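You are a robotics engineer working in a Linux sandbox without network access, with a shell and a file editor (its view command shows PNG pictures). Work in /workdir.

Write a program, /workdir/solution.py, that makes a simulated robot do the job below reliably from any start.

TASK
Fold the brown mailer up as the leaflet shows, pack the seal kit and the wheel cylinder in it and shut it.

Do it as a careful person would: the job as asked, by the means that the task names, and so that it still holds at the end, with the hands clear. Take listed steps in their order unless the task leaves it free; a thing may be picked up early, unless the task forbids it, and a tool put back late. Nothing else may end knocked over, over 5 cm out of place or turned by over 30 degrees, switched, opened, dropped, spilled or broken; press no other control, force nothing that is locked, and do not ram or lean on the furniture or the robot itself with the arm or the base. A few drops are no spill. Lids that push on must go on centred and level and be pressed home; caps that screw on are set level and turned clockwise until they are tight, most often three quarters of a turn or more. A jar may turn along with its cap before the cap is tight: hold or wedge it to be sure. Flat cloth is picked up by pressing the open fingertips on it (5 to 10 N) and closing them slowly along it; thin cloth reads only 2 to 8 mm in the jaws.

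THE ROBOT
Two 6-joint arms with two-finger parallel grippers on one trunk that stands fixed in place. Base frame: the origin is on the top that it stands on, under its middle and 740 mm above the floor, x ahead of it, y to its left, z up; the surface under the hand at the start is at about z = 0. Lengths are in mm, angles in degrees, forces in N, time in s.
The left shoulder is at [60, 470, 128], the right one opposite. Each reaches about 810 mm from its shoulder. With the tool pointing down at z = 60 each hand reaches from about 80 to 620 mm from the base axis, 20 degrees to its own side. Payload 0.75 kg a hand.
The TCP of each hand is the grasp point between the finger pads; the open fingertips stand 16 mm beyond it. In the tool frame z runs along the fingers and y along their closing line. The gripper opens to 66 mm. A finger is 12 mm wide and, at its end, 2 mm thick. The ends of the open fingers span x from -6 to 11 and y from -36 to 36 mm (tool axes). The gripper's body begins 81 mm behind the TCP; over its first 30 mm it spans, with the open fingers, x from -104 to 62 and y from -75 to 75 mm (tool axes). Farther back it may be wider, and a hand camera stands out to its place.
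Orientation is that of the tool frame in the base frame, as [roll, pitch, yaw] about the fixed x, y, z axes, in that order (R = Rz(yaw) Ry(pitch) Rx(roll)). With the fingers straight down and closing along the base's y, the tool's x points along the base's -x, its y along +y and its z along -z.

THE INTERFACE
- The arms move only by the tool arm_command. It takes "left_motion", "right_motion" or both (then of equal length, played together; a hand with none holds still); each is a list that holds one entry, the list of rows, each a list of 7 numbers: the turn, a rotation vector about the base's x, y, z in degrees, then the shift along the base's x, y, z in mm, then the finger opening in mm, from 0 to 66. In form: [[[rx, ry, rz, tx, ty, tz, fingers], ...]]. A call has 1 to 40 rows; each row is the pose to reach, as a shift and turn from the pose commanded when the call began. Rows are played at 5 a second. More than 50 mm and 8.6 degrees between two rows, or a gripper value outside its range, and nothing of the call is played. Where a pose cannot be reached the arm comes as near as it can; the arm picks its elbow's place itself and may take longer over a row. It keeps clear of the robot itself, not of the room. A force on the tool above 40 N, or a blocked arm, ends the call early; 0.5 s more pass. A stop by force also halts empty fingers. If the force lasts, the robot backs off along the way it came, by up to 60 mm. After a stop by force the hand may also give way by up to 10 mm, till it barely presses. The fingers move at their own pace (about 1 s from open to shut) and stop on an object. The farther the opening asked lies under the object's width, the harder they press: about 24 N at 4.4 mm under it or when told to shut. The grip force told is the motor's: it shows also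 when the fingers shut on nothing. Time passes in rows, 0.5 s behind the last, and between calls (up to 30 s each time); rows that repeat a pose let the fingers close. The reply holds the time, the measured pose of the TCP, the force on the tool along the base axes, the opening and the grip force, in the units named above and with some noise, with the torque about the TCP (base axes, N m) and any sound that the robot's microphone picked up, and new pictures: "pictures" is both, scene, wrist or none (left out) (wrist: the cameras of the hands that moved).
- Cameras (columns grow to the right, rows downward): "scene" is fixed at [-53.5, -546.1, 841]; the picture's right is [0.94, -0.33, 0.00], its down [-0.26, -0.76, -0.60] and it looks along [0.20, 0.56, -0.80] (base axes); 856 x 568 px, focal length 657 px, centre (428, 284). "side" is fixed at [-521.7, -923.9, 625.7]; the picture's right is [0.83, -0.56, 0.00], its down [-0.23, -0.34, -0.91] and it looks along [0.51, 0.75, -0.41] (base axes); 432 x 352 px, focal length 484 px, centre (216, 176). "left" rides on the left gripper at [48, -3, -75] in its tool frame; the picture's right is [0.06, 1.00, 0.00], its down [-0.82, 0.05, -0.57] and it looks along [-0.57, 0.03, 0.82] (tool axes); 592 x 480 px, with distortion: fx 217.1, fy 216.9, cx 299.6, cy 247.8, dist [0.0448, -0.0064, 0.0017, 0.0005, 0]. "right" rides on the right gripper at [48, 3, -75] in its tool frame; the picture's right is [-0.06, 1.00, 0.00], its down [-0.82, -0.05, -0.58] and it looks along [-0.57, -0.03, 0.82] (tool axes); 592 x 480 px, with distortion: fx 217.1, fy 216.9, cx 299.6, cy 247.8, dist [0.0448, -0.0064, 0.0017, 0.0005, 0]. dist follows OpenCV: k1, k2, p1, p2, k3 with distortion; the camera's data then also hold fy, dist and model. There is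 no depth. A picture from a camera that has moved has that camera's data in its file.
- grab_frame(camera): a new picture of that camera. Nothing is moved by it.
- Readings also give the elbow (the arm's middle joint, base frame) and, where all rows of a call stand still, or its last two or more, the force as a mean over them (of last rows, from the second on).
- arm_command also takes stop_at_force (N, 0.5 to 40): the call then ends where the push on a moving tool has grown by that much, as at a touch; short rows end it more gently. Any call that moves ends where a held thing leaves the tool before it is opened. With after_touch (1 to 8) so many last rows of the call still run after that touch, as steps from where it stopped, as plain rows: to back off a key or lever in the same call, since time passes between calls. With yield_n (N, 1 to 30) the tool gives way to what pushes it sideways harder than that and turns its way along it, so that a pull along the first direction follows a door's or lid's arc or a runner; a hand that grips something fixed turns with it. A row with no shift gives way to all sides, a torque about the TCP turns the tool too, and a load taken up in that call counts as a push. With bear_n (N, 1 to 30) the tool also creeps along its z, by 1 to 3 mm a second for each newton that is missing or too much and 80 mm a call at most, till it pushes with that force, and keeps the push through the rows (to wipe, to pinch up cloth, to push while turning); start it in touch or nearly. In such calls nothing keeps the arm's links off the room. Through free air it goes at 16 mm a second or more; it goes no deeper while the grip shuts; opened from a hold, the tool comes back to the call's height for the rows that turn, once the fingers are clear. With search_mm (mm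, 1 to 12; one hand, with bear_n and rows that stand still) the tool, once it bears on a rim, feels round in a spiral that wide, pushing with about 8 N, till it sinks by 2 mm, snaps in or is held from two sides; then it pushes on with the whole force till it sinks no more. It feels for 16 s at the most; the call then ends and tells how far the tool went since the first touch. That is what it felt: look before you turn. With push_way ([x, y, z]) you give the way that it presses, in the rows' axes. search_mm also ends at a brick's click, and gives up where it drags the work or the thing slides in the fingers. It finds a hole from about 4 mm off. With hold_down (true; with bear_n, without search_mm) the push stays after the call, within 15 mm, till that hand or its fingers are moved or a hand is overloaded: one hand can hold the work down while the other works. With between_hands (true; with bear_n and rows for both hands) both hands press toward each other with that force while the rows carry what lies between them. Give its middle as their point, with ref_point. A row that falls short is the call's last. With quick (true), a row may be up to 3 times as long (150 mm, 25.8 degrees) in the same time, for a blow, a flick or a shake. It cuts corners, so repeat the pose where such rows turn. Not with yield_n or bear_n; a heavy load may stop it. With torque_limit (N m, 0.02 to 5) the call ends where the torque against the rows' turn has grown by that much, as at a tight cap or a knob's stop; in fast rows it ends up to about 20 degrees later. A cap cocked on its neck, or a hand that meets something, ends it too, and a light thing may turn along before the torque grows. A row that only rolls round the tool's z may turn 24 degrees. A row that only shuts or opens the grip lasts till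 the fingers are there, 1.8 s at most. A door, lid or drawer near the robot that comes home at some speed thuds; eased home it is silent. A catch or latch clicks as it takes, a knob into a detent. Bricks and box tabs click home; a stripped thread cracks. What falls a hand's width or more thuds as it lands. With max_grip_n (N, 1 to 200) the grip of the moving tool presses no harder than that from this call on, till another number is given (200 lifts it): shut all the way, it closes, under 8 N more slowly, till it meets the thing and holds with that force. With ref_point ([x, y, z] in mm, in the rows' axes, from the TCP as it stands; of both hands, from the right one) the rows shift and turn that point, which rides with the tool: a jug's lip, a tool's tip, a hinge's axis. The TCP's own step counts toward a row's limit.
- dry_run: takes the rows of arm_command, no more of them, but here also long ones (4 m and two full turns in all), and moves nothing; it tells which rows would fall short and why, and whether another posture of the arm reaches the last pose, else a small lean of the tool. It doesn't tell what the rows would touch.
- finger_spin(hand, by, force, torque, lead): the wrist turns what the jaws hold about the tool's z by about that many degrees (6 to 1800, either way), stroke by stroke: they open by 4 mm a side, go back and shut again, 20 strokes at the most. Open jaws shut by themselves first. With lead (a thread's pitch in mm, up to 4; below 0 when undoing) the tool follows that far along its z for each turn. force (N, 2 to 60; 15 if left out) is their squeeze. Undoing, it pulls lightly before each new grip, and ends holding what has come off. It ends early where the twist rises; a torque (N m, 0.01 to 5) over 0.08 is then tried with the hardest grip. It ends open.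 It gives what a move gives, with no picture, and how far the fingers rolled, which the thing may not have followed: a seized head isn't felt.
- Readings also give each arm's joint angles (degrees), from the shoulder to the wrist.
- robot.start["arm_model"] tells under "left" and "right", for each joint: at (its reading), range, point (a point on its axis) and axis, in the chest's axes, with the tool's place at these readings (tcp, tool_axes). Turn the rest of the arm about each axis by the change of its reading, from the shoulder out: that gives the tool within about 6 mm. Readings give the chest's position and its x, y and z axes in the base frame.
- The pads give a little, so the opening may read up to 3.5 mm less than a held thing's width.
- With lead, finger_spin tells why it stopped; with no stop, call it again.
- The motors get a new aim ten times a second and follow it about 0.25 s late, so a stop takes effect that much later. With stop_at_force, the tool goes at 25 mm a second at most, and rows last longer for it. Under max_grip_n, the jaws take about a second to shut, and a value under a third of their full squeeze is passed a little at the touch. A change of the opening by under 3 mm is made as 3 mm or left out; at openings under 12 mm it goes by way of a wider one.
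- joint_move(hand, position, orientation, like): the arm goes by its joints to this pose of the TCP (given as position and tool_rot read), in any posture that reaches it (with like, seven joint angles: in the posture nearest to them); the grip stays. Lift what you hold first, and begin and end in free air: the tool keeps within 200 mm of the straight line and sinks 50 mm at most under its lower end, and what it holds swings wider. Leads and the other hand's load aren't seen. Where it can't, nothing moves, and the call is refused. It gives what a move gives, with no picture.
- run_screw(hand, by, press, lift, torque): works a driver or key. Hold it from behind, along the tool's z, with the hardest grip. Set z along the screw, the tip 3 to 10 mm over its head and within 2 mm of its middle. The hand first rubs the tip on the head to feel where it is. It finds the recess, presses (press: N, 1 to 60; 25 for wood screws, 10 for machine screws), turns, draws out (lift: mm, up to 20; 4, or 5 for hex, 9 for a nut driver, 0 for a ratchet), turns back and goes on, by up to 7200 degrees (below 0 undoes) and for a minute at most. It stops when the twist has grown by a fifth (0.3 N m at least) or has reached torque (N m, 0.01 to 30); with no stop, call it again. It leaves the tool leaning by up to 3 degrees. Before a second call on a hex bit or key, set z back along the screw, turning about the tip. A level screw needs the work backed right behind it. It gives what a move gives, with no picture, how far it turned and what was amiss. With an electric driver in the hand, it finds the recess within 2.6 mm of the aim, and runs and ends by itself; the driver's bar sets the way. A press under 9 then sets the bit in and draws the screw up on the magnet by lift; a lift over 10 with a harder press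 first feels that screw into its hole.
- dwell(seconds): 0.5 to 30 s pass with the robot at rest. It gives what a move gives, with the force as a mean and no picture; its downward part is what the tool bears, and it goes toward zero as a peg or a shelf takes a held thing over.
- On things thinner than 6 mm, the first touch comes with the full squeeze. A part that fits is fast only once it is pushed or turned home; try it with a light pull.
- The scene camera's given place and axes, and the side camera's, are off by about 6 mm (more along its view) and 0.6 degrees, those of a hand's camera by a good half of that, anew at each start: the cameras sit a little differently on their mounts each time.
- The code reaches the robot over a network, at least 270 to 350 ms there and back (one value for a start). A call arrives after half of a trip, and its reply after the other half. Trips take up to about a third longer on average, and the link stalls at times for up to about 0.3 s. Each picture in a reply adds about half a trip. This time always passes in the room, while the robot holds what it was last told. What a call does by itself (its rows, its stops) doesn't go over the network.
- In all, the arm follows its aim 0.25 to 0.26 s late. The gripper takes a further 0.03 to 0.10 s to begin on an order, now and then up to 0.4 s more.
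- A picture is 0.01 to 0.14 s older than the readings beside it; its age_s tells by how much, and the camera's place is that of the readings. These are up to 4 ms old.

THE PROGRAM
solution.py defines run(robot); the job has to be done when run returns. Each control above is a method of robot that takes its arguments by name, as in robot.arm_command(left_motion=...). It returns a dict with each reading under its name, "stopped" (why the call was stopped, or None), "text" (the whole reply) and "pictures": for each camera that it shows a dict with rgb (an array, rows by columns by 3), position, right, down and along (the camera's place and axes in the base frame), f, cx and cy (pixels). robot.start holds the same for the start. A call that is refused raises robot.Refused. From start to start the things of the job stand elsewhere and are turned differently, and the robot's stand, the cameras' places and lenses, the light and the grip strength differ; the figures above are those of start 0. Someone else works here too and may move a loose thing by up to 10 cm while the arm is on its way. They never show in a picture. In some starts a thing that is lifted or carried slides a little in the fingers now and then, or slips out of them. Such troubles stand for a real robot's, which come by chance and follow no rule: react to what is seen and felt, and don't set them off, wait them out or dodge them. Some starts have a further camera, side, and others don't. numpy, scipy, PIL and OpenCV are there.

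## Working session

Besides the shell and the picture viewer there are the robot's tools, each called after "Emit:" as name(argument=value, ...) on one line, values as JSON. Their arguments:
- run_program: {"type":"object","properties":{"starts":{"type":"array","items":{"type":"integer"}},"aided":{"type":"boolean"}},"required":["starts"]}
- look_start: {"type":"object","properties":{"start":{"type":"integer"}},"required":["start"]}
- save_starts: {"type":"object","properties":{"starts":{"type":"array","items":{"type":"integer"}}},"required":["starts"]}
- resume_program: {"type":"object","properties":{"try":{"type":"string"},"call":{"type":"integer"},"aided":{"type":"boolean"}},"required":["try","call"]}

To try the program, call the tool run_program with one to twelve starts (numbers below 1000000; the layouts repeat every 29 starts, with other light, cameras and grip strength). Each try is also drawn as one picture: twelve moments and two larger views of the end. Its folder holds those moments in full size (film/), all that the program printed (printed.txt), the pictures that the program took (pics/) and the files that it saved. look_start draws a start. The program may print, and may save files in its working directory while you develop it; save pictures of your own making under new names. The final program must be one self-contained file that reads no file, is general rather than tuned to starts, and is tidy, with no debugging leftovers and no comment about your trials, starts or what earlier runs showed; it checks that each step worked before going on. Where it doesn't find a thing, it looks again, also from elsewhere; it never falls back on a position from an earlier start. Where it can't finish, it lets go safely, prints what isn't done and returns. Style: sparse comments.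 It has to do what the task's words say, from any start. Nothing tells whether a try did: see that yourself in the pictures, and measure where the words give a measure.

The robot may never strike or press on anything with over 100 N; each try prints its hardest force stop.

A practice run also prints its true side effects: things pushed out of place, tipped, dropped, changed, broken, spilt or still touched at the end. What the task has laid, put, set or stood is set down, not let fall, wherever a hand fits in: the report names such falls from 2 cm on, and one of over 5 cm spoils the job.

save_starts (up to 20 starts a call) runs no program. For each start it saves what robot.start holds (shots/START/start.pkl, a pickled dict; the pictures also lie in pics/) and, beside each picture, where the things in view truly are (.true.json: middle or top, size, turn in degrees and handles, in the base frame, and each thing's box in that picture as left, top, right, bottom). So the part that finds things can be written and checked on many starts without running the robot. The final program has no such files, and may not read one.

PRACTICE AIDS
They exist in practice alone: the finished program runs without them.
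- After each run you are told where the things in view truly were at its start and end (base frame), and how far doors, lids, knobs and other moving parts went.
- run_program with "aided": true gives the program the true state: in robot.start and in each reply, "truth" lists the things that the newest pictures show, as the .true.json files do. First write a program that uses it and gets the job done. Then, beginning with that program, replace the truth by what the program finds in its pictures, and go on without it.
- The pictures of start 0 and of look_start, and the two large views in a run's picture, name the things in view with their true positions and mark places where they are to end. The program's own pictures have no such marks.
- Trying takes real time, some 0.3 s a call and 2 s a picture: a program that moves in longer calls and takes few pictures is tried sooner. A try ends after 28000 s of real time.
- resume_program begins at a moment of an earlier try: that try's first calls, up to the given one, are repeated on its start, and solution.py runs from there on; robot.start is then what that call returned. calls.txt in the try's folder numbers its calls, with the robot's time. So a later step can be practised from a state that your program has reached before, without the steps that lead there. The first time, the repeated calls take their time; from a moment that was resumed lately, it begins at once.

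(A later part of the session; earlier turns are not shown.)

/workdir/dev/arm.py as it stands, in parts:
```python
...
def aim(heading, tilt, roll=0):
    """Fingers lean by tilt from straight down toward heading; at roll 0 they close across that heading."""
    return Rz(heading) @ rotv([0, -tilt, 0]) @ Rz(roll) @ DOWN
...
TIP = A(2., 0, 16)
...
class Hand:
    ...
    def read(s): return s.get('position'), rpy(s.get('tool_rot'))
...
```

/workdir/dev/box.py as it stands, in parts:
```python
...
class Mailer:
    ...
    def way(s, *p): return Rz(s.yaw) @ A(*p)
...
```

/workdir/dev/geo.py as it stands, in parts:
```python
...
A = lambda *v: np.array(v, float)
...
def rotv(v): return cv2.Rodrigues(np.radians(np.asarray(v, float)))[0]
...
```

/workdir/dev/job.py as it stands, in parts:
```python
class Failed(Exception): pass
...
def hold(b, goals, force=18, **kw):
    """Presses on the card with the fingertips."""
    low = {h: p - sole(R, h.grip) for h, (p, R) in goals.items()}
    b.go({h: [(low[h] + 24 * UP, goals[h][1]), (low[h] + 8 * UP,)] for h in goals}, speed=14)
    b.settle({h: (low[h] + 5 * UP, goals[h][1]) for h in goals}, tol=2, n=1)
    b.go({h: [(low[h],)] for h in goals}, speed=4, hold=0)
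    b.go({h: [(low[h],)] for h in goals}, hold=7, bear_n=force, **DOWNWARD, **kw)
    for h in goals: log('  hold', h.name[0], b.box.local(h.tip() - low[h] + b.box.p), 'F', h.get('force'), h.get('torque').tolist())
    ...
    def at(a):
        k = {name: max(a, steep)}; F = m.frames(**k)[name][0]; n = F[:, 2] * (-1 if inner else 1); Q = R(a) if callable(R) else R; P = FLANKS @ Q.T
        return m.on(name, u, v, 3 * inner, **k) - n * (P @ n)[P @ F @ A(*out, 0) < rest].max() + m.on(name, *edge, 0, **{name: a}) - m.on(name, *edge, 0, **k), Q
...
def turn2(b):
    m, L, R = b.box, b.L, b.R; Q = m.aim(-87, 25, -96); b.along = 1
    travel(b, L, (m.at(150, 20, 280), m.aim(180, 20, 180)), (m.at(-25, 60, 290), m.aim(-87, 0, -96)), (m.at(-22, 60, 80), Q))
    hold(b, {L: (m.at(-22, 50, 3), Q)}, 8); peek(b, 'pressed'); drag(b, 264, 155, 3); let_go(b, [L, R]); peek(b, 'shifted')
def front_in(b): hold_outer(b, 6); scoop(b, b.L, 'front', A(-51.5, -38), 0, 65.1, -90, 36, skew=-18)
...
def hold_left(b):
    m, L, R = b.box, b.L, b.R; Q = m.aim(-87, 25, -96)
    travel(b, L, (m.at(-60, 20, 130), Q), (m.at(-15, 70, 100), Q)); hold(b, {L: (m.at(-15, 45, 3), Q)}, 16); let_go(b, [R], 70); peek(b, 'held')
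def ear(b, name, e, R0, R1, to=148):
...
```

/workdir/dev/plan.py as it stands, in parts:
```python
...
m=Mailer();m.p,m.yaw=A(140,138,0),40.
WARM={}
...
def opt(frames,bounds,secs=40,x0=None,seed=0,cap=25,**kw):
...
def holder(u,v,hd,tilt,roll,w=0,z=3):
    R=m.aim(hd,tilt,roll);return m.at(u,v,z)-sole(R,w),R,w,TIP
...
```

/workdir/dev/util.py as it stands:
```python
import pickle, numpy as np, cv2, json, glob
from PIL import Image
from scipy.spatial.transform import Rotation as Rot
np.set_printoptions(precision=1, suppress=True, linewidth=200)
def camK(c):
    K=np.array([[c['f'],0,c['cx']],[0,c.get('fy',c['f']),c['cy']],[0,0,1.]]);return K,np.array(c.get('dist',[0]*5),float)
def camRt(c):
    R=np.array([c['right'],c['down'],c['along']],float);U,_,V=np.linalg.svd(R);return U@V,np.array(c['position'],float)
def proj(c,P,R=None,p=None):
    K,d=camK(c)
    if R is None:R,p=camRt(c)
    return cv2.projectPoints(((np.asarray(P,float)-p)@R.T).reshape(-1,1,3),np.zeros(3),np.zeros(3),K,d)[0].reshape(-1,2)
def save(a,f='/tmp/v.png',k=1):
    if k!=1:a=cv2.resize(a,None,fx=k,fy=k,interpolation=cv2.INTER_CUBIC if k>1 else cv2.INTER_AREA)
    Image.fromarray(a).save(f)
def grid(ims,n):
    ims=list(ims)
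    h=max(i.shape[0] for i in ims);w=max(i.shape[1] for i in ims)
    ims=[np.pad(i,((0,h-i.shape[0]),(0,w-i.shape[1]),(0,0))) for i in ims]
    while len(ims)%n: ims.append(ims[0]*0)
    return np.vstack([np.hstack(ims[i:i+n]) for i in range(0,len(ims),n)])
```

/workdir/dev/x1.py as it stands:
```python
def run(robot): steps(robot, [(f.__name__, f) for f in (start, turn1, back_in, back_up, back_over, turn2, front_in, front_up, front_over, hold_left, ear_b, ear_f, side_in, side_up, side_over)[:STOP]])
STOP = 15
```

```bash
cd /workdir; cat dev/geo.py dev/box.py dev/arm.py dev/dbg.py
```

```text
import numpy as np, cv2
from scipy.spatial.transform import Rotation as Rot
from scipy.optimize import least_squares
A = lambda *v: np.array(v, float)
def unit(v):
    v = np.asarray(v, float); return v / np.linalg.norm(v)
def rpy(v): return Rot.from_euler('xyz', v, degrees=True).as_matrix()
def rotv(v): return cv2.Rodrigues(np.radians(np.asarray(v, float)))[0]
def logr(R): return Rot.from_matrix(R).as_rotvec(degrees=True)
def Rz(a): return rotv([0, 0, a])
class Cam:
    def __init__(s, c):
        U, _, V = np.linalg.svd(np.array([c['right'], c['down'], c['along']], float).T)
        s.R, s.p = U @ V, np.array(c['position'], float)
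        s.f = A(c['f'], c.get('fy', c['f'])); s.c = A(c['cx'], c['cy']); s.d = np.array(c.get('dist', [0] * 5), float)
        s.rgb = np.asarray(c['rgb']); s.img = s.rgb.astype(np.float32)
    def pix(s, Q):
        z = np.maximum(Q[..., 2], 1.); x, y = Q[..., 0] / z, Q[..., 1] / z
        r2 = np.minimum(x * x + y * y, 4.); k1, k2, p1, p2, k3 = s.d
        k = 1 + r2 * (k1 + r2 * (k2 + r2 * k3))
        return np.stack([x * k + 2 * p1 * x * y + p2 * (r2 + 2 * x * x), y * k + p1 * (r2 + 2 * y * y) + 2 * p2 * x * y], -1) * s.f + s.c
    def proj(s, P, R=None, p=None):
        return s.pix((P - (s.p if p is None else p)) @ (s.R if R is None else R))
    def sample(s, q, img=None):
        q = q.astype(np.float32)
        return cv2.remap(s.img if img is None else img, q[..., 0], q[..., 1], cv2.INTER_LINEAR, borderValue=0)
HALF = [(-106, 0), (-106.8, 4), (-109, 7.4), (-112.5, 9.7), (-116.6, 10.5), (-116.6, 85), (-114.8, 85), (-113, 106.3), (-98.4, 132.3), (-58, 132.3), None,
        (-52.9, 136), (-52.9, 153.2), (-48.7, 153.2), (-48.7, 160), (-45.7, 223), (-12, 223), None, (12, 223), (45.7, 223), (48.7, 160), (48.7, 153.2), (52.9, 153.2), (52.9, 136), None,
        (58, 132.3), (98.4, 132.3), (113, 106.3), (113.5, 98), None, (124.5, 97.7), (131.8, 108.4), (141, 118), (150.7, 126), (160.3, 132.8), (189.5, 132.9), (209, 77), None,
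        (218, 72.6), (255, 72.4), (263, 70), (268.5, 65.6), (272.3, 60), (274.2, 52), (274.2, 0)]
def outline(half=HALF, step=4.):
    P, N, I = [], [], []
    for i, (a, b) in enumerate(zip(half, half[1:])):
        if a is None or b is None: continue
        a, b = A(*a), A(*b); L = np.linalg.norm(b - a)
        if L < 3.6: continue
        t = (b - a) / L; n = max(1, int((L - 3) / step))
        for k in range(n):
            q = a + t * (L / 2 + (k - (n - 1) / 2) * step)
            for sg in (1, -1):
                P.append((q[0], q[1] * sg, 3)); N.append((-t[1], t[0] * sg, 0)); I.append(i)
    return np.array(P), np.array(N), np.array(I)
OUT_P, OUT_N, OUT_I = outline()
def edge_search(cam, q, n, reach, feat):
    ts = np.arange(-reach - 3, reach + 3.01, .5)
    v = cam.sample(q[:, None] + n[:, None] * ts[None, :, None], feat)
    g = v[:, :-2] - v[:, 2:]
    g = cv2.GaussianBlur(g, (0, 0), 1., sigmaY=.01)
    inner = np.minimum(v[:, 0:-10], v[:, 2:-8]); outer = np.maximum(v[:, 10:], v[:, 8:-2])
    gg = g[:, 4:-4] * (1 - .3 * np.abs(ts[5:-5]) / reach) * (inner > .55) * (outer > .17)
    k = gg.argmax(1); r = np.arange(len(q))
    a, b, c = g[r, k + 3], g[r, k + 4], g[r, k + 5]
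    d = ts[k + 5] + .5 * np.clip(.5 * (a - c) / np.minimum(a - 2 * b + c, -1e-6), -1, 1)
    return d, gg[r, k] > .035
def fit_flat(cam, R, p, reaches=(24, 16, 10, 6, 4, 3)):
    """Camera pose (R, p) in the blank's frame."""
    h, w = cam.img.shape[:2]
    red = cv2.GaussianBlur(cam.img[..., 0] * .7 + cam.img[..., 1] * .3, (0, 0), .6)
    g = np.stack(np.meshgrid(np.arange(-90, 240, 15.), np.arange(-60, 61, 15.), [3.]), -1).reshape(1, -1, 3)
    v = cam.sample(cam.proj(g, R, p), red); feat = red / np.percentile(v[v > 0], 70)
    for reach in reaches:
        q = cam.proj(OUT_P, R, p); T = np.cross(OUT_N, A(0, 0, 1))
        t = cam.proj(OUT_P + T, R, p) - q; n = np.c_[t[:, 1], -t[:, 0]]; n /= np.linalg.norm(n, axis=1)[:, None]
        n *= np.sign(((cam.proj(OUT_P + OUT_N, R, p) - q) * n).sum(1))[:, None]
        d, ok = edge_search(cam, q, n, reach, feat)
        ok &= (q > 6).all(1) & (q < (w - 6, h - 6)).all(1) & (((OUT_P - p) @ R)[:, 2] > 20)
        tgt = ((q * n).sum(1) + d)[ok]; R0, p0 = R, p
        f = lambda x: np.r_[(cam.proj(OUT_P[ok], rotv(x[3:]) @ R0, p0 + x[:3]) * n[ok]).sum(1) - tgt, x[:3] / 30, x[3:] / 8]
        s = least_squares(f, np.zeros(6), loss='cauchy', f_scale=reach / 6, max_nfev=15)
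        R, p = rotv(s.x[3:]) @ R0, p0 + s.x[:3]
    res = s.fun[:-6]
    return R, p, dict(ok=ok, res=res, n=n, q=q, d=d, good=int((np.abs(res) < 1).sum()), rms=np.sqrt(np.mean(np.minimum(res ** 2, 1))), H=s.jac.T @ s.jac)
def mirrored(half): return half + [(u, -v) for u, v in half[::-1] if v]
def panels():
    """name: (parent, point on the crease, way in which the flat panel points, outline)"""
    P = dict(base=(None, (0, 0), (1, 0), mirrored([(-51.5, 88.2), (51.5, 88.2)])),
             front=('base', (-51.5, 0), (-1, 0), mirrored([(-116.6, 85), (-51.5, 85)])),
             back=('base', (51.5, 0), (1, 0), mirrored([(51.5, 85), (116.5, 85)])),
             lid=('back', (116.5, 0), (1, 0), mirrored([(116.5, 77), (216.1, 77)])),
             tuck=('lid', (216.1, 0), (1, 0), mirrored([(216.1, 72.6), (255, 72.4), (263, 70), (268.5, 65.6), (272.3, 60), (274.2, 52)])))
    ear = [(54.5, 85), (58, 132.3), (98.4, 132.3), (113, 106.3), (114.8, 85)]
    wing = [(120, 77), (124.5, 97.7), (131.8, 108.4), (141, 118), (150.7, 126), (160.3, 132.8), (189.5, 132.9), (209, 77)]
    band = lambda w0, v0, w1, v1: [(-w0, v0), (-w1, v1), (w1, v1), (w0, v0)]
    for s, n in ((1, 'L'), (-1, 'R')):
        for name, parent, v, poly in (('fear', 'front', 85, [(-u, v) for u, v in ear]), ('bear', 'back', 85, ear), ('wing', 'lid', 77, wing),
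                                      ('outer', 'base', 88.2, band(52.9, 88.2, 52.9, 153.2)), ('top', 'outer' + n, 153.2, band(48.7, 153.2, 48.7, 160)),
                                      ('inner', 'top' + n, 160, band(48.7, 160, 45.7, 223))):
            P[name + n] = (parent, (0, s * v), (0, s), [(u, s * v) for u, v in poly])
    return P
PANELS = panels()
class Mailer:
    """Pose and crease angles. Its frame: origin under the middle of the floor, u toward the lid, v to the left."""
    def __init__(s):
        s.p, s.yaw, s.angle = np.zeros(3), 0., dict.fromkeys(PANELS, 0.)
    def at(s, *p): return s.p + Rz(s.yaw) @ A(*p)
    def way(s, *p): return Rz(s.yaw) @ A(*p)
    def local(s, p): return (p - s.p) @ Rz(s.yaw)
    def aim(s, heading, tilt, roll=0): return aim(heading + s.yaw, tilt, roll)
    def frames(s, **angle):
        F = {}
        for name, (parent, at, out, _) in PANELS.items():
            if parent is None: F[name] = Rz(s.yaw), s.p; continue
            R, t = F[parent]; h = A(*at, 1.5); Q = rotv(A(out[1], -out[0], 0) * angle.get(name, s.angle[name]))
            F[name] = R @ Q, t + R @ (h - Q @ h)
        return F
    def on(s, name, u, v, z=1.5, **angle):
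        R, t = s.frames(**angle)[name]; return R @ A(u, v, z) + t
def frame(z, x):
    z = unit(z); x = unit(np.asarray(x, float) - z * np.dot(x, z))
    return np.column_stack([x, np.cross(z, x), z])
DOWN = frame([0, 0, -1], [-1, 0, 0])
def aim(heading, tilt, roll=0):
    """Fingers lean by tilt from straight down toward heading; at roll 0 they close across that heading."""
    return Rz(heading) @ rotv([0, -tilt, 0]) @ Rz(roll) @ DOWN
JOINTS = [0, 1, 3, 4, 5, 6]
TIP = A(2., 0, 16)
class Kin:
    def __init__(s, m, chest):
        s.q0 = A(*m['at'])[JOINTS]; s.range = np.array(m['range'], float)[JOINTS]
        s.axis = [unit(m['axis'][j]) for j in JOINTS]; s.point = [A(*m['point'][j]) + chest for j in JOINTS]
        s.tcp = A(*m['tcp']) + chest
        U, _, V = np.linalg.svd(np.array(m['tool_axes'], float).T); s.tool = U @ V
    def fk(s, q, full=False):
        R, t, ax, pt = np.eye(3), np.zeros(3), [], []
        for a0, p0, d in zip(s.axis, s.point, q - s.q0):
            a, p = R @ a0, R @ p0 + t; ax.append(a); pt.append(p)
            Q = rotv(a * d); R = Q @ R; t = Q @ (t - p) + p
        p, R = R @ s.tcp + t, R @ s.tool
        if not full: return p, R
        ax, pt = np.array(ax), np.array(pt)
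        return p, R, np.r_[np.radians(np.cross(ax, p - pt)).T, ax.T], pt
    def ik(s, p, R, q):
        W = A(1, 1, 1, 3, 3, 3)
        for _ in range(60):
            p1, R1, J, _ = s.fk(q, True)
            e = np.r_[p - p1, np.degrees(cv2.Rodrigues(R @ R1.T)[0].ravel())] * W
            if np.abs(e).max() < .02: break
            J = J * W[:, None]; d = np.linalg.solve(J.T @ J + np.eye(6) * .01, J.T @ e)
            q = np.clip(q + d * min(1, 15 / np.abs(d).max()), *s.range.T)
        return q, np.abs(e).max()
    def solve(s, p, R):
        """Joint angles for a pose with the wrist bent downward, or None."""
        w = p - R[:, 2] * 200 - s.point[0]; w0 = s.point[4] - s.point[0]
        q1 = s.q0[0] + s.axis[0][2] * ((np.degrees(np.arctan2(w[1], w[0]) - np.arctan2(w0[1], w0[0])) + 180) % 360 - 180)
        for q6 in (0, 120, -120):
            q, err = s.ik(p, R, A(q1, 10, 100, 0, 60, q6))
            if err < 1 and q[4] > 0 and abs(q[3]) < 150: return q
class Hand:
    def __init__(s, bot, name):
        s.bot, s.name = bot, name
        s.kin = Kin(bot.last['arm_model'][name], A(0, 0, round(bot.last['chest position'][2])))
        s.dq = np.zeros(6); s.way = np.zeros(6); s.bias = np.zeros(6)
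        s.drag = A(.22, 1., .45, .12, .18, .05); s.doubt = np.array([np.diag([.1, (.35 * f) ** 2]) for f in s.drag]); s.learnt = s.q()
        s.aim = s.q(); s.cmd = s.kin.fk(s.aim + s.lead(s.aim))
        s.grip = float(np.clip(round(s.width()), 0, 66))
    def get(s, k): return np.array(s.bot.last[s.name + '_' + k], float)
    def width(s): return float(s.get('gripper_width'))
    def read(s): return s.get('position'), rpy(s.get('tool_rot'))
    def q(s):
        q = s.get('joint angles')[JOINTS]; p, R, J, _ = s.kin.fk(q, True); J = J[:3]
        return q + J.T @ np.linalg.solve(J @ J.T + np.eye(3) * .3, s.get('position') - p)
    def true(s): return s.kin.fk(s.q() + s.dq)
    def tip(s, off=TIP):
        p, R = s.true(); return p + R @ off
    def lead(s, q):
        """How far the command has to run ahead of each joint: sag under the arm's weight and friction."""
        r = s.stretch(q)
        return A(0, -.55 * r, -.45, 0, -.05, 0) + s.drag * s.way * A(1, .35 + .75 * r, 1, 1, 1, 1) + s.bias
    def stretch(s, q):
        pt = s.kin.fk(q, True)[3]; return np.linalg.norm(pt[4, :2] - pt[0, :2]) / 450
    def learn(s):
        """Takes what the joints still lack, at rest in free air, into the estimates of sag and friction."""
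        q = s.q(); miss = s.aim - q; moved = np.abs(q - s.learnt).max()
        for j, w in enumerate(s.way * A(1, .35 + .75 * s.stretch(q), 1, 1, 1, 1)):
            P = s.doubt[j] + np.diag([.02 + min(moved, 40) * .002, .0005]); H = A(1, w); K = P @ H / (H @ P @ H)
            s.bias[j] += K[0] * miss[j]; s.drag[j] = np.clip(s.drag[j] + K[1] * miss[j], 0, 2); s.doubt[j] = P - np.outer(K, H @ P)
        s.aim = s.learnt = q
    def rebase(s):
        s.cmd = s.read(); s.aim = s.q(); s.way = np.zeros(6); s.bias = np.zeros(6)
    def aimed(s, off=TIP):
        p, R = s.kin.fk(s.aim + s.dq); return p + R @ off, R
    def rows(s, way, speed, turn, off):
        p, R = s.aimed(off); q = s.aim + s.dq; g = s.grip; out = []
        for w in way:
            w = (*w, None, None)
            p1 = p if w[0] is None else np.asarray(w[0], float); R1 = R if w[1] is None else w[1]; g1 = g if w[2] is None else w[2]
            d = logr(R1 @ R.T)
            n = max(1, int(np.ceil(max(np.linalg.norm(p1 - p) / speed, np.linalg.norm(d) / turn) - 1e-3)))
            for k in range(1, n + 1):
                Rk = rotv(d * k / n) @ R; pk = p + (p1 - p) * k / n
                q, err = s.kin.ik(pk - Rk @ off, Rk, q)
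                if err > 1: raise ValueError('unreachable %s %s %s' % (s.name, pk, q))
                out.append((q - s.dq, g + (g1 - g) * k / n))
            p, R, g = p1, R1, g1
        return out
    def swing(s, p, R, grip, off, speed=40, turn=7.):
        """Rows to a pose far off: the point goes straight, the wrist turns the way its joints allow."""
        q0, q1 = s.aim + s.dq, s.kin.solve(p - R @ off, R); p0 = s.aimed(off)[0]
        if q1 is None: raise ValueError('unreachable %s %s' % (s.name, p))
        Rs = [s.kin.fk(q0 + (q1 - q0) * t)[1] for t in np.linspace(0, 1, 9)]
        return [(p0 + (p - p0) * k / 8, Rs[k], grip) for k in range(1, 9)] if abs(q1 - q0)[3:].max() > 60 else [(p, R, grip)]
    def play(s, rows):
        p0, R0 = s.cmd; out = []
        for q, s.grip in rows:
            s.way = np.clip(s.way + (q - s.aim) / .08, -1, 1); s.aim = q
            p, R = s.kin.fk(q + s.lead(q)); step, turn = p - s.cmd[0], logr(R @ s.cmd[1].T)
            k = 1 / max(1, np.linalg.norm(step) / 49, np.linalg.norm(turn) / 8.5)
            s.cmd = p, R = s.cmd[0] + k * step, rotv(k * turn) @ s.cmd[1]
            out.append([*map(float, logr(R @ R0.T)), *map(float, p - p0), float(s.grip)])
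        return [out]
class Bot:
    def __init__(s, robot):
        s.r = robot; s.last = robot.start; s.box = Mailer()
        s.L, s.R = Hand(s, 'left'), Hand(s, 'right')
    def call(s, name, **a):
        r = getattr(s.r, name)(**a)
        if 'left_position' in r: s.last = r
        return r
    def go(s, ways, speed=30, turn=6.5, hold=1, off=TIP, **kw):
        rows = {h: h.rows(w, speed, turn, off[h] if isinstance(off, dict) else off) for h, w in ways.items()}
        n = max(len(v) for v in rows.values()) + hold
        for v in rows.values(): v += [v[-1]] * (n - len(v))
        for i in range(0, n, 40):
            r = s.call('arm_command', **{h.name + '_motion': h.play(v[i:i + 40]) for h, v in rows.items()}, **kw)
            if r['stopped']:
                for h in rows: h.rebase()
                break
        return r
    def settle(s, goals, off=TIP, tol=1., n=3):
        for _ in range(n):
            bad = {h: [g] for h, g in goals.items() if np.linalg.norm(h.tip(off) - g[0]) > tol}
            for h in goals: h.learn()
            if not bad: break
            s.go(bad, off=off)
    def resync(s, h):
        h.cmd = p, R = h.kin.fk(h.aim + h.lead(h.aim))
        s.call('joint_move', hand=h.name, position=[*map(float, p)], orientation=[*map(float, Rot.from_matrix(R).as_euler('xyz', degrees=True))])
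import pickle, os, json
LOG = open('log.txt', 'w')
np.set_printoptions(precision=1, suppress=True, linewidth=200)
def log(*a): print(*a, file=LOG, flush=True)
MOCK = os.getcwd() == '/tmp/mock'
TRUTH, TRACE, N = {}, [], [0]
NAMES = {'front wall': 'front', 'back wall': 'back', 'lid': 'lid', 'tuck flap': 'tuck'}
for _s, _n in (('left', 'L'), ('right', 'R')):
    NAMES.update({_s + k: v + _n for k, v in ((' front ear', 'fear'), (' back ear', 'bear'), (' lid wing', 'wing'), (' outer wall', 'outer'), (' wall top', 'top'), (' inner wall', 'inner'))})
KNOWN = tuple(h + k + ':' for h in ('left_', 'right_') for k in ('position', 'tool_rot', 'force', 'torque', 'gripper_width', 'gripper_force', 'joint angles', 'elbow')) + ('time_s', 'chest', 'taken', 'stops so', 'left_mean', 'right_mean', 'left joints allow', 'right joints allow', 'left_still', 'right_still')
def take(r):
    for x in r.get('truth') or []:
        k = x['name'].replace('brown mailer ', ''); TRUTH[NAMES.get(k, k)] = x
_call, _go = Bot.call, Bot.go
def _logged(s, name, **a):
    N[0] += 1; r = _call(s, name, **a); take(r)
    for l in r.get('text', '').split('\n'):
        if l and not l.startswith(KNOWN) and name != 'grab_frame': log(N[0], '>>', l[:230])
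    return r
def _traced(s, ways, *a, **k):
    q0 = {h: h.q() for h in ways}
    r = _go(s, ways, *a, **k)
    for h in ways:
        TRACE.append(dict(n=N[0], h=h.name, q0=q0[h], q=h.q(), aim=h.aim, way=h.way, bias=h.bias, qc=h.aim + h.lead(h.aim), F=h.get('force'), M=h.get('torque'), z=h.tip()[2], stop=r['stopped']))
    if r['stopped'] and 'limit' in r['stopped']: raise Failed('stop')
    return r
Bot.call, Bot.go = _logged, _traced
def show(b, tag, *hs, off=TIP):
    m = b.box
    for h in hs or (b.L, b.R):
        log(N[0], tag, h.name[0], 'tip', m.local(h.tip(off)), 'err', (h.tip(off) - h.aimed(off)[0]) @ Rz(m.yaw), 'F', (h.get('force') @ Rz(m.yaw)).round(), 'w', h.width())
def peek(b, tag, cams=('scene',), use=True, **expect):
    TRUTH.clear(); m = b.box
    if MOCK:
        b.r.expect(b, tag, expect); return
    for c in cams:
        r = b.call('grab_frame', camera=c)
        pickle.dump((r, b.last), open('%03d_%s_%s.pkl' % (N[0], tag, c), 'wb'))
    t = TRUTH.get('brown mailer')
    log(N[0], tag, 't', b.last['time_s'], t and (t['centre'], t['yaw'] + 90, t['tilt']), ' '.join('%s=%.0f' % (k, TRUTH[k]['now']) for k in PANELS if abs(TRUTH.get(k, {}).get('now', 0)) >= 1.5))
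    if use:
        if t and t['tilt'] < 3: m.p, m.yaw = A(*t['centre'][:2], 0), t['yaw'] + 90
        m.angle.update({k: TRUTH[k]['now'] for k in PANELS if 'now' in TRUTH.get(k, {})})
DQ0 = A(2.0, .4, -.5, -3.3, -.4, .2), A(-.2, 0, .3, -.3, .25, -4.3)
def steps(robot, todo):
    """Runs the steps; /workdir/resume.pkl (if there) is the state saved after one of them."""
    old = pickle.load(open('/workdir/resume.pkl', 'rb')) if os.path.exists('/workdir/resume.pkl') else None
    if old: robot.start.setdefault('arm_model', old['arm_model'])
    b = Bot(robot); model = robot.start['arm_model']; take(robot.start)
    if MOCK: robot.bot = b
    if old:
        for h in (b.L, b.R): vars(h).update(old[h.name])
        vars(b.box).update(old['box']); vars(b).update(old['bot']); N[0] = old['n']
        todo = todo[[n for n, _ in todo].index(old['step']) + 1:]
        if MOCK: robot.place(old)
    for name, f in todo:
        log('==', name)
        try: f(b)
        except Failed as e: log('FAILED', e); peek(b, 'failed', ('scene', 'left', 'right')); return
        st = dict(step=name, n=N[0], arm_model=model, box=vars(b.box), last={k: v for k, v in b.last.items() if k != 'pictures'},
                  bot={k: v for k, v in vars(b).items() if k not in ('r', 'last', 'box', 'L', 'R')})
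        for h in (b.L, b.R): st[h.name] = {k: v for k, v in vars(h).items() if k not in ('bot', 'kin')}
        pickle.dump(st, open('state_%s.pkl' % name, 'wb'))
```

```bash
cd /workdir; cat mock.py dev/chk.py; cat dev/plan.py; cat /tmp/o8.py; cat rs.py b.sh a.sh v.py
```

```text
#!/usr/bin/env python3
"""mock.py START [draw az el tag...]: run solution.py on ideal kinematics; reports reach and clearances per call"""
import sys,os,pickle,json,glob,numpy as np
sys.path.insert(0,'/workdir/dev');import util
s=int(sys.argv[1]);os.makedirs('/tmp/mock',exist_ok=True);os.chdir('/tmp/mock');ARG=sys.argv[2:]
exec(compile(open('/workdir/solution.py').read(),'solution.py','exec'));exec(open('/workdir/dev/chk.py').read())
st=pickle.load(open(f'/workdir/shots/{s}/start.pkl','rb'))
TT=[{t['name']:t for f in glob.glob(f'/workdir/shots/{k}/pics/*.true.json') for t in json.load(open(f))['things']} for k in range(29)];T=TT[s]
ROOM=[(c,I3) for t in ([T] if os.environ.get('OWN') else TT[:22]+TT[23:]) for c in([leaflet(t['box leaflet'])] if 'box leaflet' in t else [])+goods(t)]
IMS=[]
class M:
    class Refused(Exception):pass
    def __init__(s):
        s.start=dict(st,truth=list(T.values()));s.s={k:v for k,v in s.start.items() if k not in('pictures','text')};s.worst={};s.first=True
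        s.k={h:Kin(st['arm_model'][h],A(0,0,128)) for h in('left','right')};s.q={h:s.k[h].q0 for h in s.k};s.hist={h:[] for h in s.k};s.w={h:66 for h in s.k}
    def place(s,old):
        s.first=False
        for h in s.k: s.k[h]=Kin(old['arm_model'][h],A(0,0,128));s.q[h]=s.k[h].ik(*old[h]['cmd'],old[h]['aim'])[0];s.w[h]=old[h]['grip'];s.qa=None
        s.s=s.bot.last=old['last']
    def parts(s):
        return {h:hand_parts(s.k[h],s.q[h]-H.lead(s.q[h])+H.dq,s.w[h]) for h,H in(('left',s.bot.L),('right',s.bot.R))}
    def note(s,k,d):
        if d[0]<s.worst.get(k,(99,))[0]: s.worst[k]=d
    def check(s,moved):
        P=s.parts();s.note('hh',near(P['left'],P['right']))
        import inspect
        if any(f.function=='travel' for f in inspect.stack(0)):
            for h in moved: s.note(h[0]+'way',near(P[h],box_parts(s.bot.box)))
        for h in moved:
            X=[x for x in P[h] if x[0].name!='tip'];s.note(h[0]+'wp',(abs(s.q[h][4])-10,'',''));s.note(h[0]+'fix',near(P[h],[(c,I3) for c in FIX+ARMBASE]));s.note(h[0]+'low',lowest([x for x in X if x[0].name!='finger']));s.note(h[0]+'room',near(X[2:],ROOM,25))
    def expect(s,b,tag,e):
        m=b.box
        if s.first: t=T['brown mailer'];m.p,m.yaw=A(*t['centre'][:2],0),t['yaw']+90;s.first=False
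        if 'pose' in e: x,y,m.yaw=e.pop('pose');m.p=A(x,y,0)
        m.angle.update(e);P=s.parts();B=box_parts(m)
        for h in P: s.note(h[0]+'box',near([x for x in P[h] if x[0].name!='tip'],[x for x in B if x[0].name!='base']))
        print(tag,*([s.q[h][3:].round() for h in s.q] if os.environ.get('Q') else []),' '.join('%s:%.0f(%s/%s)'%(k,*d) for k,d in s.worst.items() if d[0]<(25 if k=='hh' or 'fix' in k else 1 if d[1]=='finger' else 12)));s.worst={}
        if ARG and any(a in tag for a in ARG[3:]):
            for az in ARG[1].split(','):
                im=draw([((235,190,130),B),((120,150,255),P['left']),((120,230,140),P['right']),((200,200,200),[(c,I3) for c in FIX])],m.yaw+float(az),float(ARG[2]),m.at(20,0,80),520);cv2.putText(im,tag,(3,14),0,.5,(255,0,0));IMS.append(im)
    def arm_command(s,**a):
        hs=[h for h in s.k if h+'_motion' in a];P0={h:s.k[h].fk(s.q[h]) for h in hs};PP=dict(P0)
        for i in range(len(a[hs[0]+'_motion'][0])):
            big=0
            for h in hs:
                r=a[h+'_motion'][0][i];p,R=P0[h][0]+r[3:6],rotv(r[:3])@P0[h][1];pp,RR=PP[h];PP[h]=p,R;big+=np.linalg.norm(p-pp)+np.linalg.norm(logr(R@RR.T))
                assert np.linalg.norm(p-pp)<50 and np.linalg.norm(logr(R@RR.T))<8.6,('row too long',h,p-pp,logr(R@RR.T))
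                s.q[h],e=s.k[h].ik(p,R,s.q[h]);s.hist[h].append(s.q[h]);s.w[h]=r[6]
            if big>3: s.check(hs)
        s.s=dict(s.s,stopped=None)
        for h in hs:
            q=np.zeros(7);q[JOINTS]=qa=s.q[h]-getattr(s.bot,h[0].upper()).lead(s.q[h]);p,R=s.k[h].fk(qa)
            s.s.update({h+'_position':p,h+'_tool_rot':Rot.from_matrix(R).as_euler('xyz',degrees=True),h+'_joint angles':q,h+'_gripper_width':s.w[h]})
        return s.s
    def dwell(s,**a): return s.s
    joint_move=dwell
    def grab_frame(s,camera): return dict(truth=s.start['truth'],pictures={})
m=M()
try: run(m);print('mock ok')
except Exception as e:
    import traceback;tb=traceback.extract_tb(e.__traceback__);L=open('/workdir/solution.py').read().split('\n');print('FAIL',repr(e),[(t.name,t.lineno,L[t.lineno-1].strip()[:90] if 'solution' in t.filename else '') for t in tb[3:6]])
for h,v in m.hist.items():
    if len(v)>1:print(h,np.min(v,0).round(),np.max(v,0).round(),'maxstep',np.abs(np.diff(v,axis=0)).max(0).round())
if IMS: util.save(util.grid(IMS,min(4,len(IMS))))
"""clearance model (dev only)"""
from scipy.spatial import ConvexHull
import itertools
def boxv(x,y,z): return np.array(list(itertools.product(x,y,z)),float)
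class Cvx:
    def __init__(s,name,V,step=7):
        s.name,s.V=name,np.array(V,float);H=ConvexHull(s.V);s.tri=H.simplices;s.triN=H.equations[:,:3]
        s.eq=np.unique(H.equations.round(4),axis=0);E={tuple(sorted(e)) for t in H.simplices for e in itertools.combinations(t,2)}
        s.P=np.vstack([np.linspace(s.V[a],s.V[b],2+int(np.linalg.norm(s.V[a]-s.V[b])/step)) for a,b in E]);s.c=s.V.mean(0);s.r=np.linalg.norm(s.V-s.c,axis=1).max()
def dist(a,Ta,b,Tb,far=40):
    R=Tb[0].T@Ta[0];t=Tb[0].T@(Ta[1]-Tb[1])
    if np.linalg.norm(R@a.c+t-b.c)-a.r-b.r>far: return far
    return min(((a.P@R.T+t)@b.eq[:,:3].T+b.eq[:,3]).max(1).min(),(((b.P-t)@R)@a.eq[:,:3].T+a.eq[:,3]).max(1).min(),far)
def fing(sg,lo): 
    L=[((-3,7),(0,2),16),((-9,12),(1.2,9),0)] if lo else [((-9,12),(1.2,9),0),((-22,22),(3.6,27),-36),((-28,28),(5,32),-53),((-28,28),(5,32),-75)]
    return Cvx('tip' if lo else 'finger',np.vstack([boxv(x,[sg*k for k in y],[z]) for x,y,z in L]),4)
FING={(sg,lo):fing(sg,lo) for sg in(1,-1) for lo in(0,1)}
BODY=[Cvx('rail',boxv((-33,25),(-75,75),(-105,-75))),Cvx('cam',boxv((25,62),(-9,9),(-95,-72))),Cvx('block',boxv((-115,-55),(-22,22),(-148,-92))),
      Cvx('bracket',boxv((-60,-30),(-20,20),(-150,-115))),Cvx('body',boxv((-33,33),(-33,33),(-225,-105)))]
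FORE=Cvx('forearm',boxv((-28,28),(-28,28),(0,300)),15)
ring=lambda r,c:[(c[0]+r*np.cos(a),c[1]+r*np.sin(a),c[2]) for a in np.arange(8)*np.pi/4]
FIX=[Cvx('polefoot',ring(50,(0,0,4))+ring(45,(0,0,60))+ring(30,(-5,0,100))),Cvx('pole',ring(22,(-5,0,90))+ring(22,(-100,0,650)),15)]
ARMBASE=[Cvx('armbase',ring(75,(60,y,4))+ring(65,(60,y,90))) for y in(470,-470)]
PAN={k:Cvx(k,[(u,v,z) for u,v in p[3] for z in(0,3)],5) for k,p in PANELS.items()}
I3=(np.eye(3),np.zeros(3))
def hand_parts(kin,q,w):
    p,R,_,pt=kin.fk(q,True)
    out=[(c,(R,p+R[:,1]*k[0]*w/2)) for k,c in FING.items()]+[(c,(R,p)) for c in BODY]
    return out+[(FORE,(frame(pt[2]-pt[4],[0,0,1]),pt[4]))]
def box_parts(m): return [(PAN[k],T) for k,T in m.frames().items()]
def near(X,Y,far=40): return min(((dist(a,Ta,b,Tb,far),a.name,b.name) for a,Ta in X for b,Tb in Y),default=(far,'',''))
def lowest(X): return min(((c.V@T[0].T+T[1])[:,2].min(),c.name,'table') for c,T in X)
def leaflet(t):
    R=Rz(t['yaw']+90);return Cvx('leaflet',[R@A(u,v,z)+A(*t['centre'][:2],0) for v in(-210,210) for u,z in((-96,0),(96,0),(50,265),(60,265))],15)
def goods(T):
    a,b=A(*T['seal kit']['centre']),A(*T['wheel cylinder']['centre']);d=a-b;R=Rz(np.degrees(np.arctan2(d[1],d[0])));c=A(*(a+b)[:2]/2,0)
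    return [Cvx('board',boxv((-95,95),(-80,80),(0,12))@R.T+c,15),Cvx('goods',boxv((-72,72),(-44,44),(12,39))@R.T+c,15)]
def draw(parts,az,el,ctr,size=380,W=380):
    f=Rz(az)@A(np.cos(np.radians(el)),0,-np.sin(np.radians(el)));r=Rz(az)@A(0,-1,0);d=np.cross(f,r)
    im=np.full((W*4//5,W,3),255,np.uint8);zb=np.full(im.shape[:2],1e9,np.float32);Y,X=np.mgrid[:im.shape[0],:W]
    for col,L in parts:
        for c,T in L:
            V=(c.V@T[0].T+T[1]-ctr)@np.c_[r,d,f];V[:,:2]=V[:,:2]*W/size+(W/2,W*.4)
            for t,n in zip(c.tri,c.triN@T[0].T):
                if n@f>-1e-3: continue
                m=np.zeros(im.shape[:2],np.uint8);cv2.fillConvexPoly(m,np.int32(V[t,:2]*8),1,shift=3)
                k=np.linalg.lstsq(np.c_[V[t,:2],np.ones(3)],V[t,2],rcond=None)[0];z=np.clip(k[0]*X+k[1]*Y+k[2],V[t,2].min(),V[t,2].max())
                m=(m>0)&(z<zb);zb[m]=z[m];im[m]=np.array(col)*(.6+.4*abs(n@unit([.35,.55,.75])))
    return im
"""stance optimiser (dev only): opt(frames(params)->list of (angles, {hand:(p,R,w,off)}), bounds)"""
import sys,pickle,json,glob,time
sys.path.insert(0,'/workdir/dev')
from util import *
for f in('geo','box','arm','chk'): exec(open(f'/workdir/dev/{f}.py').read())
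exec(open('/workdir/dev/job.py').read())
ST=pickle.load(open('/workdir/shots/0/start.pkl','rb'))
KIN={h[0].upper():Kin(ST['arm_model'][h],A(0,0,128)) for h in('left','right')}
TT=[{t['name']:t for f in glob.glob(f'/workdir/shots/{k}/pics/*.true.json') for t in json.load(open(f))['things']} for k in range(29)]
class Set:
    def __init__(s,parts):
        s.P=np.vstack([c.P@T[0].T+T[1] for c,T in parts]).astype(np.float32);s.pn=np.concatenate([[c.name]*len(c.P) for c,T in parts])
        N=[c.eq[:,:3]@T[0].T for c,T in parts];s.N=np.vstack(N).astype(np.float32);s.d=np.concatenate([c.eq[:,3]-n@T[1] for n,(c,T) in zip(N,parts)]).astype(np.float32)
        s.i=np.cumsum([0]+[len(n) for n in N[:-1]]);s.names=[c.name for c,T in parts];s.lo,s.hi=s.P.min(0)-40,s.P.max(0)+40
def half(a,b):
    k=((a.P>b.lo)&(a.P<b.hi)).all(1)
    if not k.any(): return 40,'',''
    D=np.maximum.reduceat(b.N@a.P[k].T+b.d[:,None],b.i,0);j,i=np.unravel_index(D.argmin(),D.shape)
    return float(D[j,i]),a.pn[k][i],b.names[j]
def gap(a,b):
    y=half(b,a);return min(half(a,b),(y[0],y[2],y[1]))
FIXS=Set([(c,I3) for c in FIX+ARMBASE])
def room(skip=(22,),only=None):
    L=[t for k,t in enumerate(TT) if k not in skip and(only is None or k in only)]
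    return Set([(leaflet(t['box leaflet']),I3) for t in L if 'box leaflet' in t]),Set([(c,I3) for t in L for c in goods(t)])
LEAF,GOODS=room()
m=Mailer();m.p,m.yaw=A(140,138,0),40.
WARM={}
def score(k,angles,poses,skip=('base',),goods=True):
    m.angle.update(dict.fromkeys(PANELS,0.));m.angle.update(angles);out={};H={}
    B=Set([x for x in box_parts(m) if x[0].name not in skip])
    for h,(p,R,w,off) in poses.items():
        kin=KIN[h];p=p-R@off;q,e=kin.ik(p,R,WARM[k,h]) if (k,h) in WARM else (None,9)
        if e>1 or q[4]<0: q=kin.solve(p,R)
        if q is None: return {h+'reach':(-60-np.linalg.norm(p-R[:,2]*200-kin.point[1])/20,'','')}
        WARM[k,h]=q;X=hand_parts(kin,q,w);H[h]=Set(X);Y=Set([x for x in X if x[0].name not in('tip','finger')]);Fi=Set([x for x in X if x[0].name=='finger'])
        pt=kin.fk(q,True)[3]
        out[h+'wp']=(min(q[4]-8,124-q[4]+12),'','');out[h+'roll']=(175-max(abs(q[5]),abs(q[3]))+5,'','');out[h+'elbow']=(min(q[2]-15,172-q[2]+10),'','')
        out[h+'fix']=(lambda g:(g[0]-8,*g[1:]))(gap(H[h],FIXS));out[h+'box']=gap(Y,B);g=gap(Fi,B);out[h+'fbox']=(g[0]+14,*g[1:]);out[h+'low']=(Y.P[:,2].min(),'','')
        out[h+'leaf']=half(Y,LEAF)
        if goods: out[h+'goods']=half(Y,GOODS)
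    if len(H)>1: out['hh']=(lambda g:(g[0]-6,*g[1:]))(gap(H['L'],H['R']))
    return out
def opt(frames,bounds,secs=40,x0=None,seed=0,cap=25,**kw):
    names=list(bounds);lo,hi=np.array([bounds[n] for n in names],float).T;rng=np.random.default_rng(seed)
    def ev(x):
        return {(k,n):v for k,f in enumerate(frames(**dict(zip(names,x)))) for n,v in score(k,*f,**kw).items()}
    def cost(x): return np.log(np.exp(-np.minimum([v[0] for v in ev(x).values()],cap)/3).sum())*3
    t=time.time();P=[]
    if x0: P.append((cost(x:=np.array(x0,float)),x))
    while time.time()-t<secs*.3: x=rng.uniform(lo,hi);P.append((cost(x),x))
    P=sorted(P,key=lambda a:a[0])[:4];n=0
    while time.time()-t<secs:
        f=(time.time()-t)/secs;i=n%(len(P) if f<.7 else 1);n+=1
        x=np.clip(P[i][1]+rng.normal(size=len(lo))*(hi-lo)*.2*(1.1-f)*(rng.random(len(lo))<.5),lo,hi);c=cost(x)
        if c<P[i][0]: P[i]=c,x
        if f>.65: P.sort(key=lambda a:a[0])
    for c,x in P[:2 if secs else 1]:
        print('%.0f'%-c,' '.join('%s=%.0f'%a for a in zip(names,x)),'|',' '.join('%d%s:%.0f(%s/%s)'%(*k,*v) for k,v in sorted(ev(x).items(),key=lambda a:a[1][0])[:6]))
    return dict(zip(names,P[0][1]))
def view(frames,x,az=(0,70),el=35,ks=None):
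    ims=[]
    for k,(angles,poses) in enumerate(frames(**x)):
        if ks and k not in ks: continue
        score(k,angles,poses);P=[(col,hand_parts(KIN[h],WARM[k,h],poses[h][2])) for h,col in(('L',(120,150,255)),('R',(120,230,140))) if h in poses]
        ims+=[draw([((235,190,130),box_parts(m)),*P,((200,200,200),[(c,I3) for c in FIX])],m.yaw+a,el,m.at(20,0,80),520) for a in az]
    save(grid(ims,min(4,len(ims))))
def holder(u,v,hd,tilt,roll,w=0,z=3):
    R=m.aim(hd,tilt,roll);return m.at(u,v,z)-sole(R,w),R,w,TIP
def pusher(name,spot,angles,R,w=0):
    n=m.frames(**angles)[name][0][:,2];off=pad(R,w) if w else TIP
    return m.on(name,*spot,0,**angles)-n*nose(R,n),R,w,off
exec(open('/workdir/dev/plan.py').read())
m.p,m.yaw=A(262,162,0),3.
W=dict(front=88,back=90,lid=2)
def pre(**k): m.angle.update(dict.fromkeys(PANELS,0.));m.angle.update(W);m.angle.update(k)
def ear(name,e,a,Q,h,r,**k):
    pre();p,Q=face(m,name,(51.5+h)*e,-85-r,Q,steep=75)(a);return dict(W,**{name:a},**k),(p,Q,0,TIP)
def side(u,lean,lead,tilt,w,**k):
    Q=rotv(m.way(0,-lean,0))@m.aim(90,tilt,90);off=TIP+A(0,w/2,0)*np.sign(Q[:,1]@m.way(0,1,0))
    return dict(W,fearR=88,bearR=88,outerR=90,**k),(m.at(u,*lead),Q,w,off)
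if sys.argv[1]=='h':
  def F(u,v,hd,tilt,roll,ur,lean):
    L=holder(u,v,hd,tilt,roll)
    fr=[side(ur,lean,(-38,70),12,66,topR=45,innerR=45),side(ur,lean,(-61,27),8,29,topR=75,innerR=75),side(ur,lean,(-79,21),0,11,topR=90,innerR=90)]
    return [(a,dict(L=L,R=r)) for a,r in fr]
  x=opt(F,dict(u=(-25,15),v=(15,45),hd=(-130,-40),tilt=(15,56),roll=(-180,180),ur=(-15,0),lean=(5,25)),120,skip=('base','fearR','bearR','outerR','topR','innerR'),x0=[-5,45,-80,35,-124,-10,14])
  view(F,x,az=(20,90),ks=[0,2])
else:
  for name,e,other in(('bearR',1,{}),('fearR',-1,dict(bearR=80))):
    def F(h0,h1,t0,t1,roll,h,r):
      return [(a,dict(R=r)) for a,r in [ear(name,e,-35+180*k,m.aim(h0+(h1-h0)*k,t0+(t1-t0)*k,roll),h,r,**other) for k in(0,.25,.5,.75,1)]]
    WARM.clear();x=opt(F,dict(h0=(50,130),h1=(40,130),t0=(25,58),t1=(25,56),roll=(-180,180),h=(26,34),r=(32,38)),70,skip=('base',name))
#!/usr/bin/env python3
"""rs.py RUNNO STEP: arm a resume from the state saved after STEP (no args: disarm)"""
import sys,os,glob,pickle,shutil
if len(sys.argv)<2:
    if os.path.exists('/workdir/resume.pkl'): os.remove('/workdir/resume.pkl')
else:
    d=glob.glob('/workdir/runs/%03d*'%int(sys.argv[1]))[0];shutil.copy(f'{d}/state_{sys.argv[2]}.pkl','/workdir/resume.pkl')
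    print('try',os.path.basename(d),'call',pickle.load(open('/workdir/resume.pkl','rb'))['n'])
#!/bin/bash
cd /workdir; cat dev/geo.py dev/box.py dev/arm.py dev/dbg.py "$@" > solution.py; python3 -m py_compile solution.py
#!/bin/bash
# short form of the newest log: angles and events only
./l.sh | grep -E " t [0-9]|==|>>|FAIL|${1:-zzzz}" | sed -E 's/ t [0-9.]+ \(\[(-?[0-9]+)\.0, (-?[0-9]+)\.0, [0-9.]+\], (-?[0-9]+)\.0, ([0-9]+)\)/ (\1,\2,\3,\4)/; s/ (fear|bear)L=-[0-9]+//g' | cut -c1-170
#!/usr/bin/env python3
"""v.py [run] pattern... : montage of saved pkl pictures of a run (default newest)"""
import sys,os; sys.path.insert(0,'/workdir/dev')
from util import *
a=sys.argv[1:]
runs=sorted(glob.glob('/workdir/runs/*'),key=os.path.getmtime)
run=runs[-1]
if a and a[0].startswith('@'): run=sorted(glob.glob('/workdir/runs/'+a.pop(0)[1:]+'*'))[0]
W=420;n=3
while a and a[0][:2] in('w=','n='):
    k=a.pop(0)
    if k[0]=='w':W=int(k[2:])
    else:n=int(k[2:])
fs=[f for p in a for f in sorted(glob.glob(f'{run}/[0-9]*{p}*.pkl'))]
ims=[]
for f in fs:
    r,last=pickle.load(open(f,'rb'))
    for k,c in r['pictures'].items():
        im=c['rgb']
        if k in('scene','side'):
            m=[t for t in r.get('truth') or [] if t['name']=='brown mailer']
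            ctr=np.array(m[0]['centre'] if m else [200,100,0.])+[20,0,50]
            q=proj(c,[ctr])[0];s=230*c['f']/np.linalg.norm(ctr-c['position'])
            M=np.array([[W/2/s,0,W/2-q[0]*W/2/s],[0,W/2/s,W*.405-q[1]*W/2/s]])
            im=cv2.warpAffine(im,M,(W,int(W*.81)),flags=cv2.INTER_CUBIC)
        else: im=cv2.resize(im[::-1,::-1],(W,int(W*.81)),interpolation=cv2.INTER_AREA)
        im=np.ascontiguousarray(im);cv2.putText(im,os.path.basename(f)[:-4],(3,14),0,.5,(255,0,0),1);ims.append(im)
save(grid(ims,min(n,len(ims))))
```

View /workdir/start0/pics/000_scene.png

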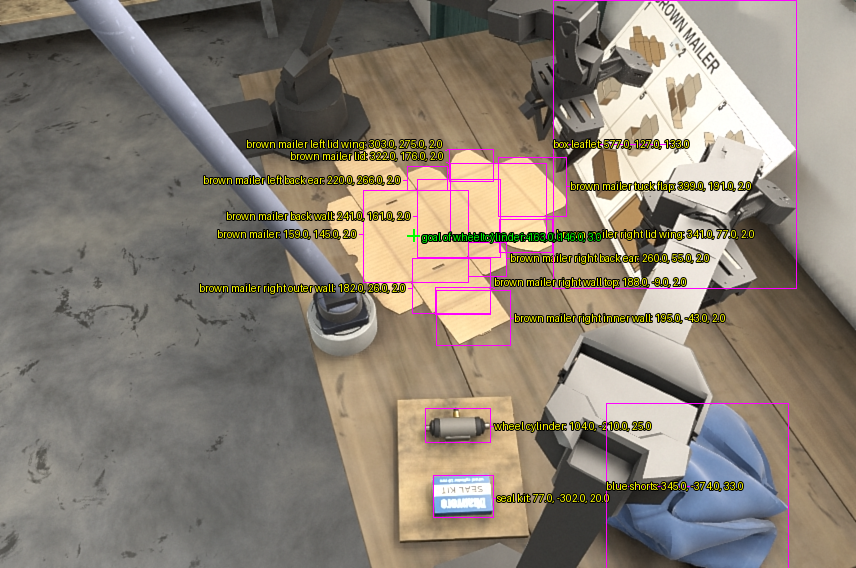

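```bash
cd /workdir; cat > /tmp/o10.py <<'E'
exec(open('/workdir/dev/plan.py').read())
W=dict(front=88,back=90,lid=2)
def side(u,lean,lead,tilt,w,**k):
    Q=rotv(m.way(0,-lean,0))@m.aim(90,tilt,90);off=TIP+A(0,w/2,0)*np.sign(Q[:,1]@m.way(0,1,0))
    return dict(W,fearR=88,bearR=88,outerR=90,**k),(m.at(u,*lead),Q,w,off)
m.p,m.yaw=A(264,155,0),3.
def F(u,v,hd,tilt,roll):
    L=holder(u,v,hd,tilt,roll);ur,lean=-10,15
    fr=[side(ur,lean,(-38,70),12,66,topR=45,innerR=45),side(ur,lean,(-79,21),0,11,topR=90,innerR=90)]
    return [(a,dict(L=L,R=r)) for a,r in fr]
lo,hi=eval(sys.argv[1])
x=opt(F,dict(u=(-25,15),v=(15,55),hd=(-130,-40),tilt=(15,56),roll=(lo,hi)),50,skip=('base','fearR','bearR','outerR','topR','innerR'))
print(WARM[0,'L'].round())
E
export OMP_NUM_THREADS=1; python3 /tmp/o10.py "(-130,0)" & python3 /tmp/o10.py "(0,180)"; wait
```

```text
7 u=-25 v=55 hd=-91 tilt=33 roll=-93 | 0Lbox:11(cam/wingL) 1Lbox:11(cam/wingL) 0Lfbox:13(finger/front) 1Lfbox:13(finger/front) 0Rbox:16(cam/wingR) 1Rfbox:17(finger/front)
6 u=-25 v=54 hd=-95 tilt=20 roll=-88 | 0Lbox:11(cam/wingL) 1Lbox:11(cam/wingL) 0Lfbox:12(finger/front) 1Lfbox:12(finger/front) 1hh:13(rail/rail) 0Rbox:16(cam/wingR)
[  47.   -1.  138.   28.   31. -155.]
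4 u=-15 v=55 hd=-91 tilt=41 roll=112 | 0Lbox:7(rail/fearL) 1Lbox:7(rail/fearL) 0Lfbox:11(finger/fearL) 1Lfbox:11(finger/fearL) 0Rbox:16(cam/wingR) 1Rfbox:17(finger/front)
2 u=-10 v=48 hd=-53 tilt=23 roll=144 | 0Lbox:6(rail/lid) 1Lbox:6(rail/lid) 0Lfbox:8(finger/front) 1Lfbox:8(finger/front) 0Lwp:10(/) 1Lwp:10(/)
[ 56.  -1. 140.  -8.  18. 157.]
```

```bash
cd /workdir; python3 - <<'E'
s=open('dev/job.py').read()
s=s.replace("Q = m.aim(-87, 25, -96); b.along = 1","Q = m.aim(-93, 32, -90); b.along = 1").replace("m.aim(-87, 0, -96)), (m.at(-22, 60, 80), Q))","m.aim(-93, 0, -90)), (m.at(-24, 65, 80), Q))").replace("{L: (m.at(-22, 50, 3), Q)}","{L: (m.at(-24, 54, 3), Q)}")
s=s.replace("m, L, R = b.box, b.L, b.R; Q = m.aim(-87, 25, -96)\n","m, L, R = b.box, b.L, b.R; Q = m.aim(-93, 32, -90)\n").replace("(m.at(-15, 70, 100), Q)); hold(b, {L: (m.at(-15, 45, 3), Q)}, 16)","(m.at(-24, 80, 100), Q)); hold(b, {L: (m.at(-22, 54, 3), Q)}, 15)")
open('dev/job.py','w').write(s)
E
./b.sh dev/job.py dev/x1.py; ./rs.py; OWN=1 ./mock.py 0
```

```text
start 
pressed rwp:12(/)
moved 
shifted 
held 
before 
flip 
let 
up 
free 
up lway:-1(tip/tuck)
down lbox:4(cam/lid)
deep hh:23(rail/rail)
free 
pressed lway:5(cam/wingL)
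FAIL ValueError('unreachable left [183.8 217.1   4.1] [  55.6  -11.   156.3   68.6   12.3 -175. ]') [('turn2', 420, "hold(b, {L: (m.at(-24, 54, 3), Q)}, 8); peek(b, 'pressed'); drag(b, 264, 155, 3); let_go(b"), ('drag', 381, 'b.go({h: [at(*spot[h], k / n) for k in range(1, n + 1)] for h in hands}, bear_n=8, **DOWNW'), ('_traced', 259, 'r = _go(s, ways, *a, **k)')]
left [-14. -34.  62. -46.  44. -62.] [115.  23. 157.  64. 114.  74.] maxstep [13.  7.  9.  9.  7. 12.]
right [ 42.   5.  51.   2.  22. -94.] [ 67.  55. 115.  73.  87.  36.] maxstep [3. 4. 7. 4. 7. 8.]
```

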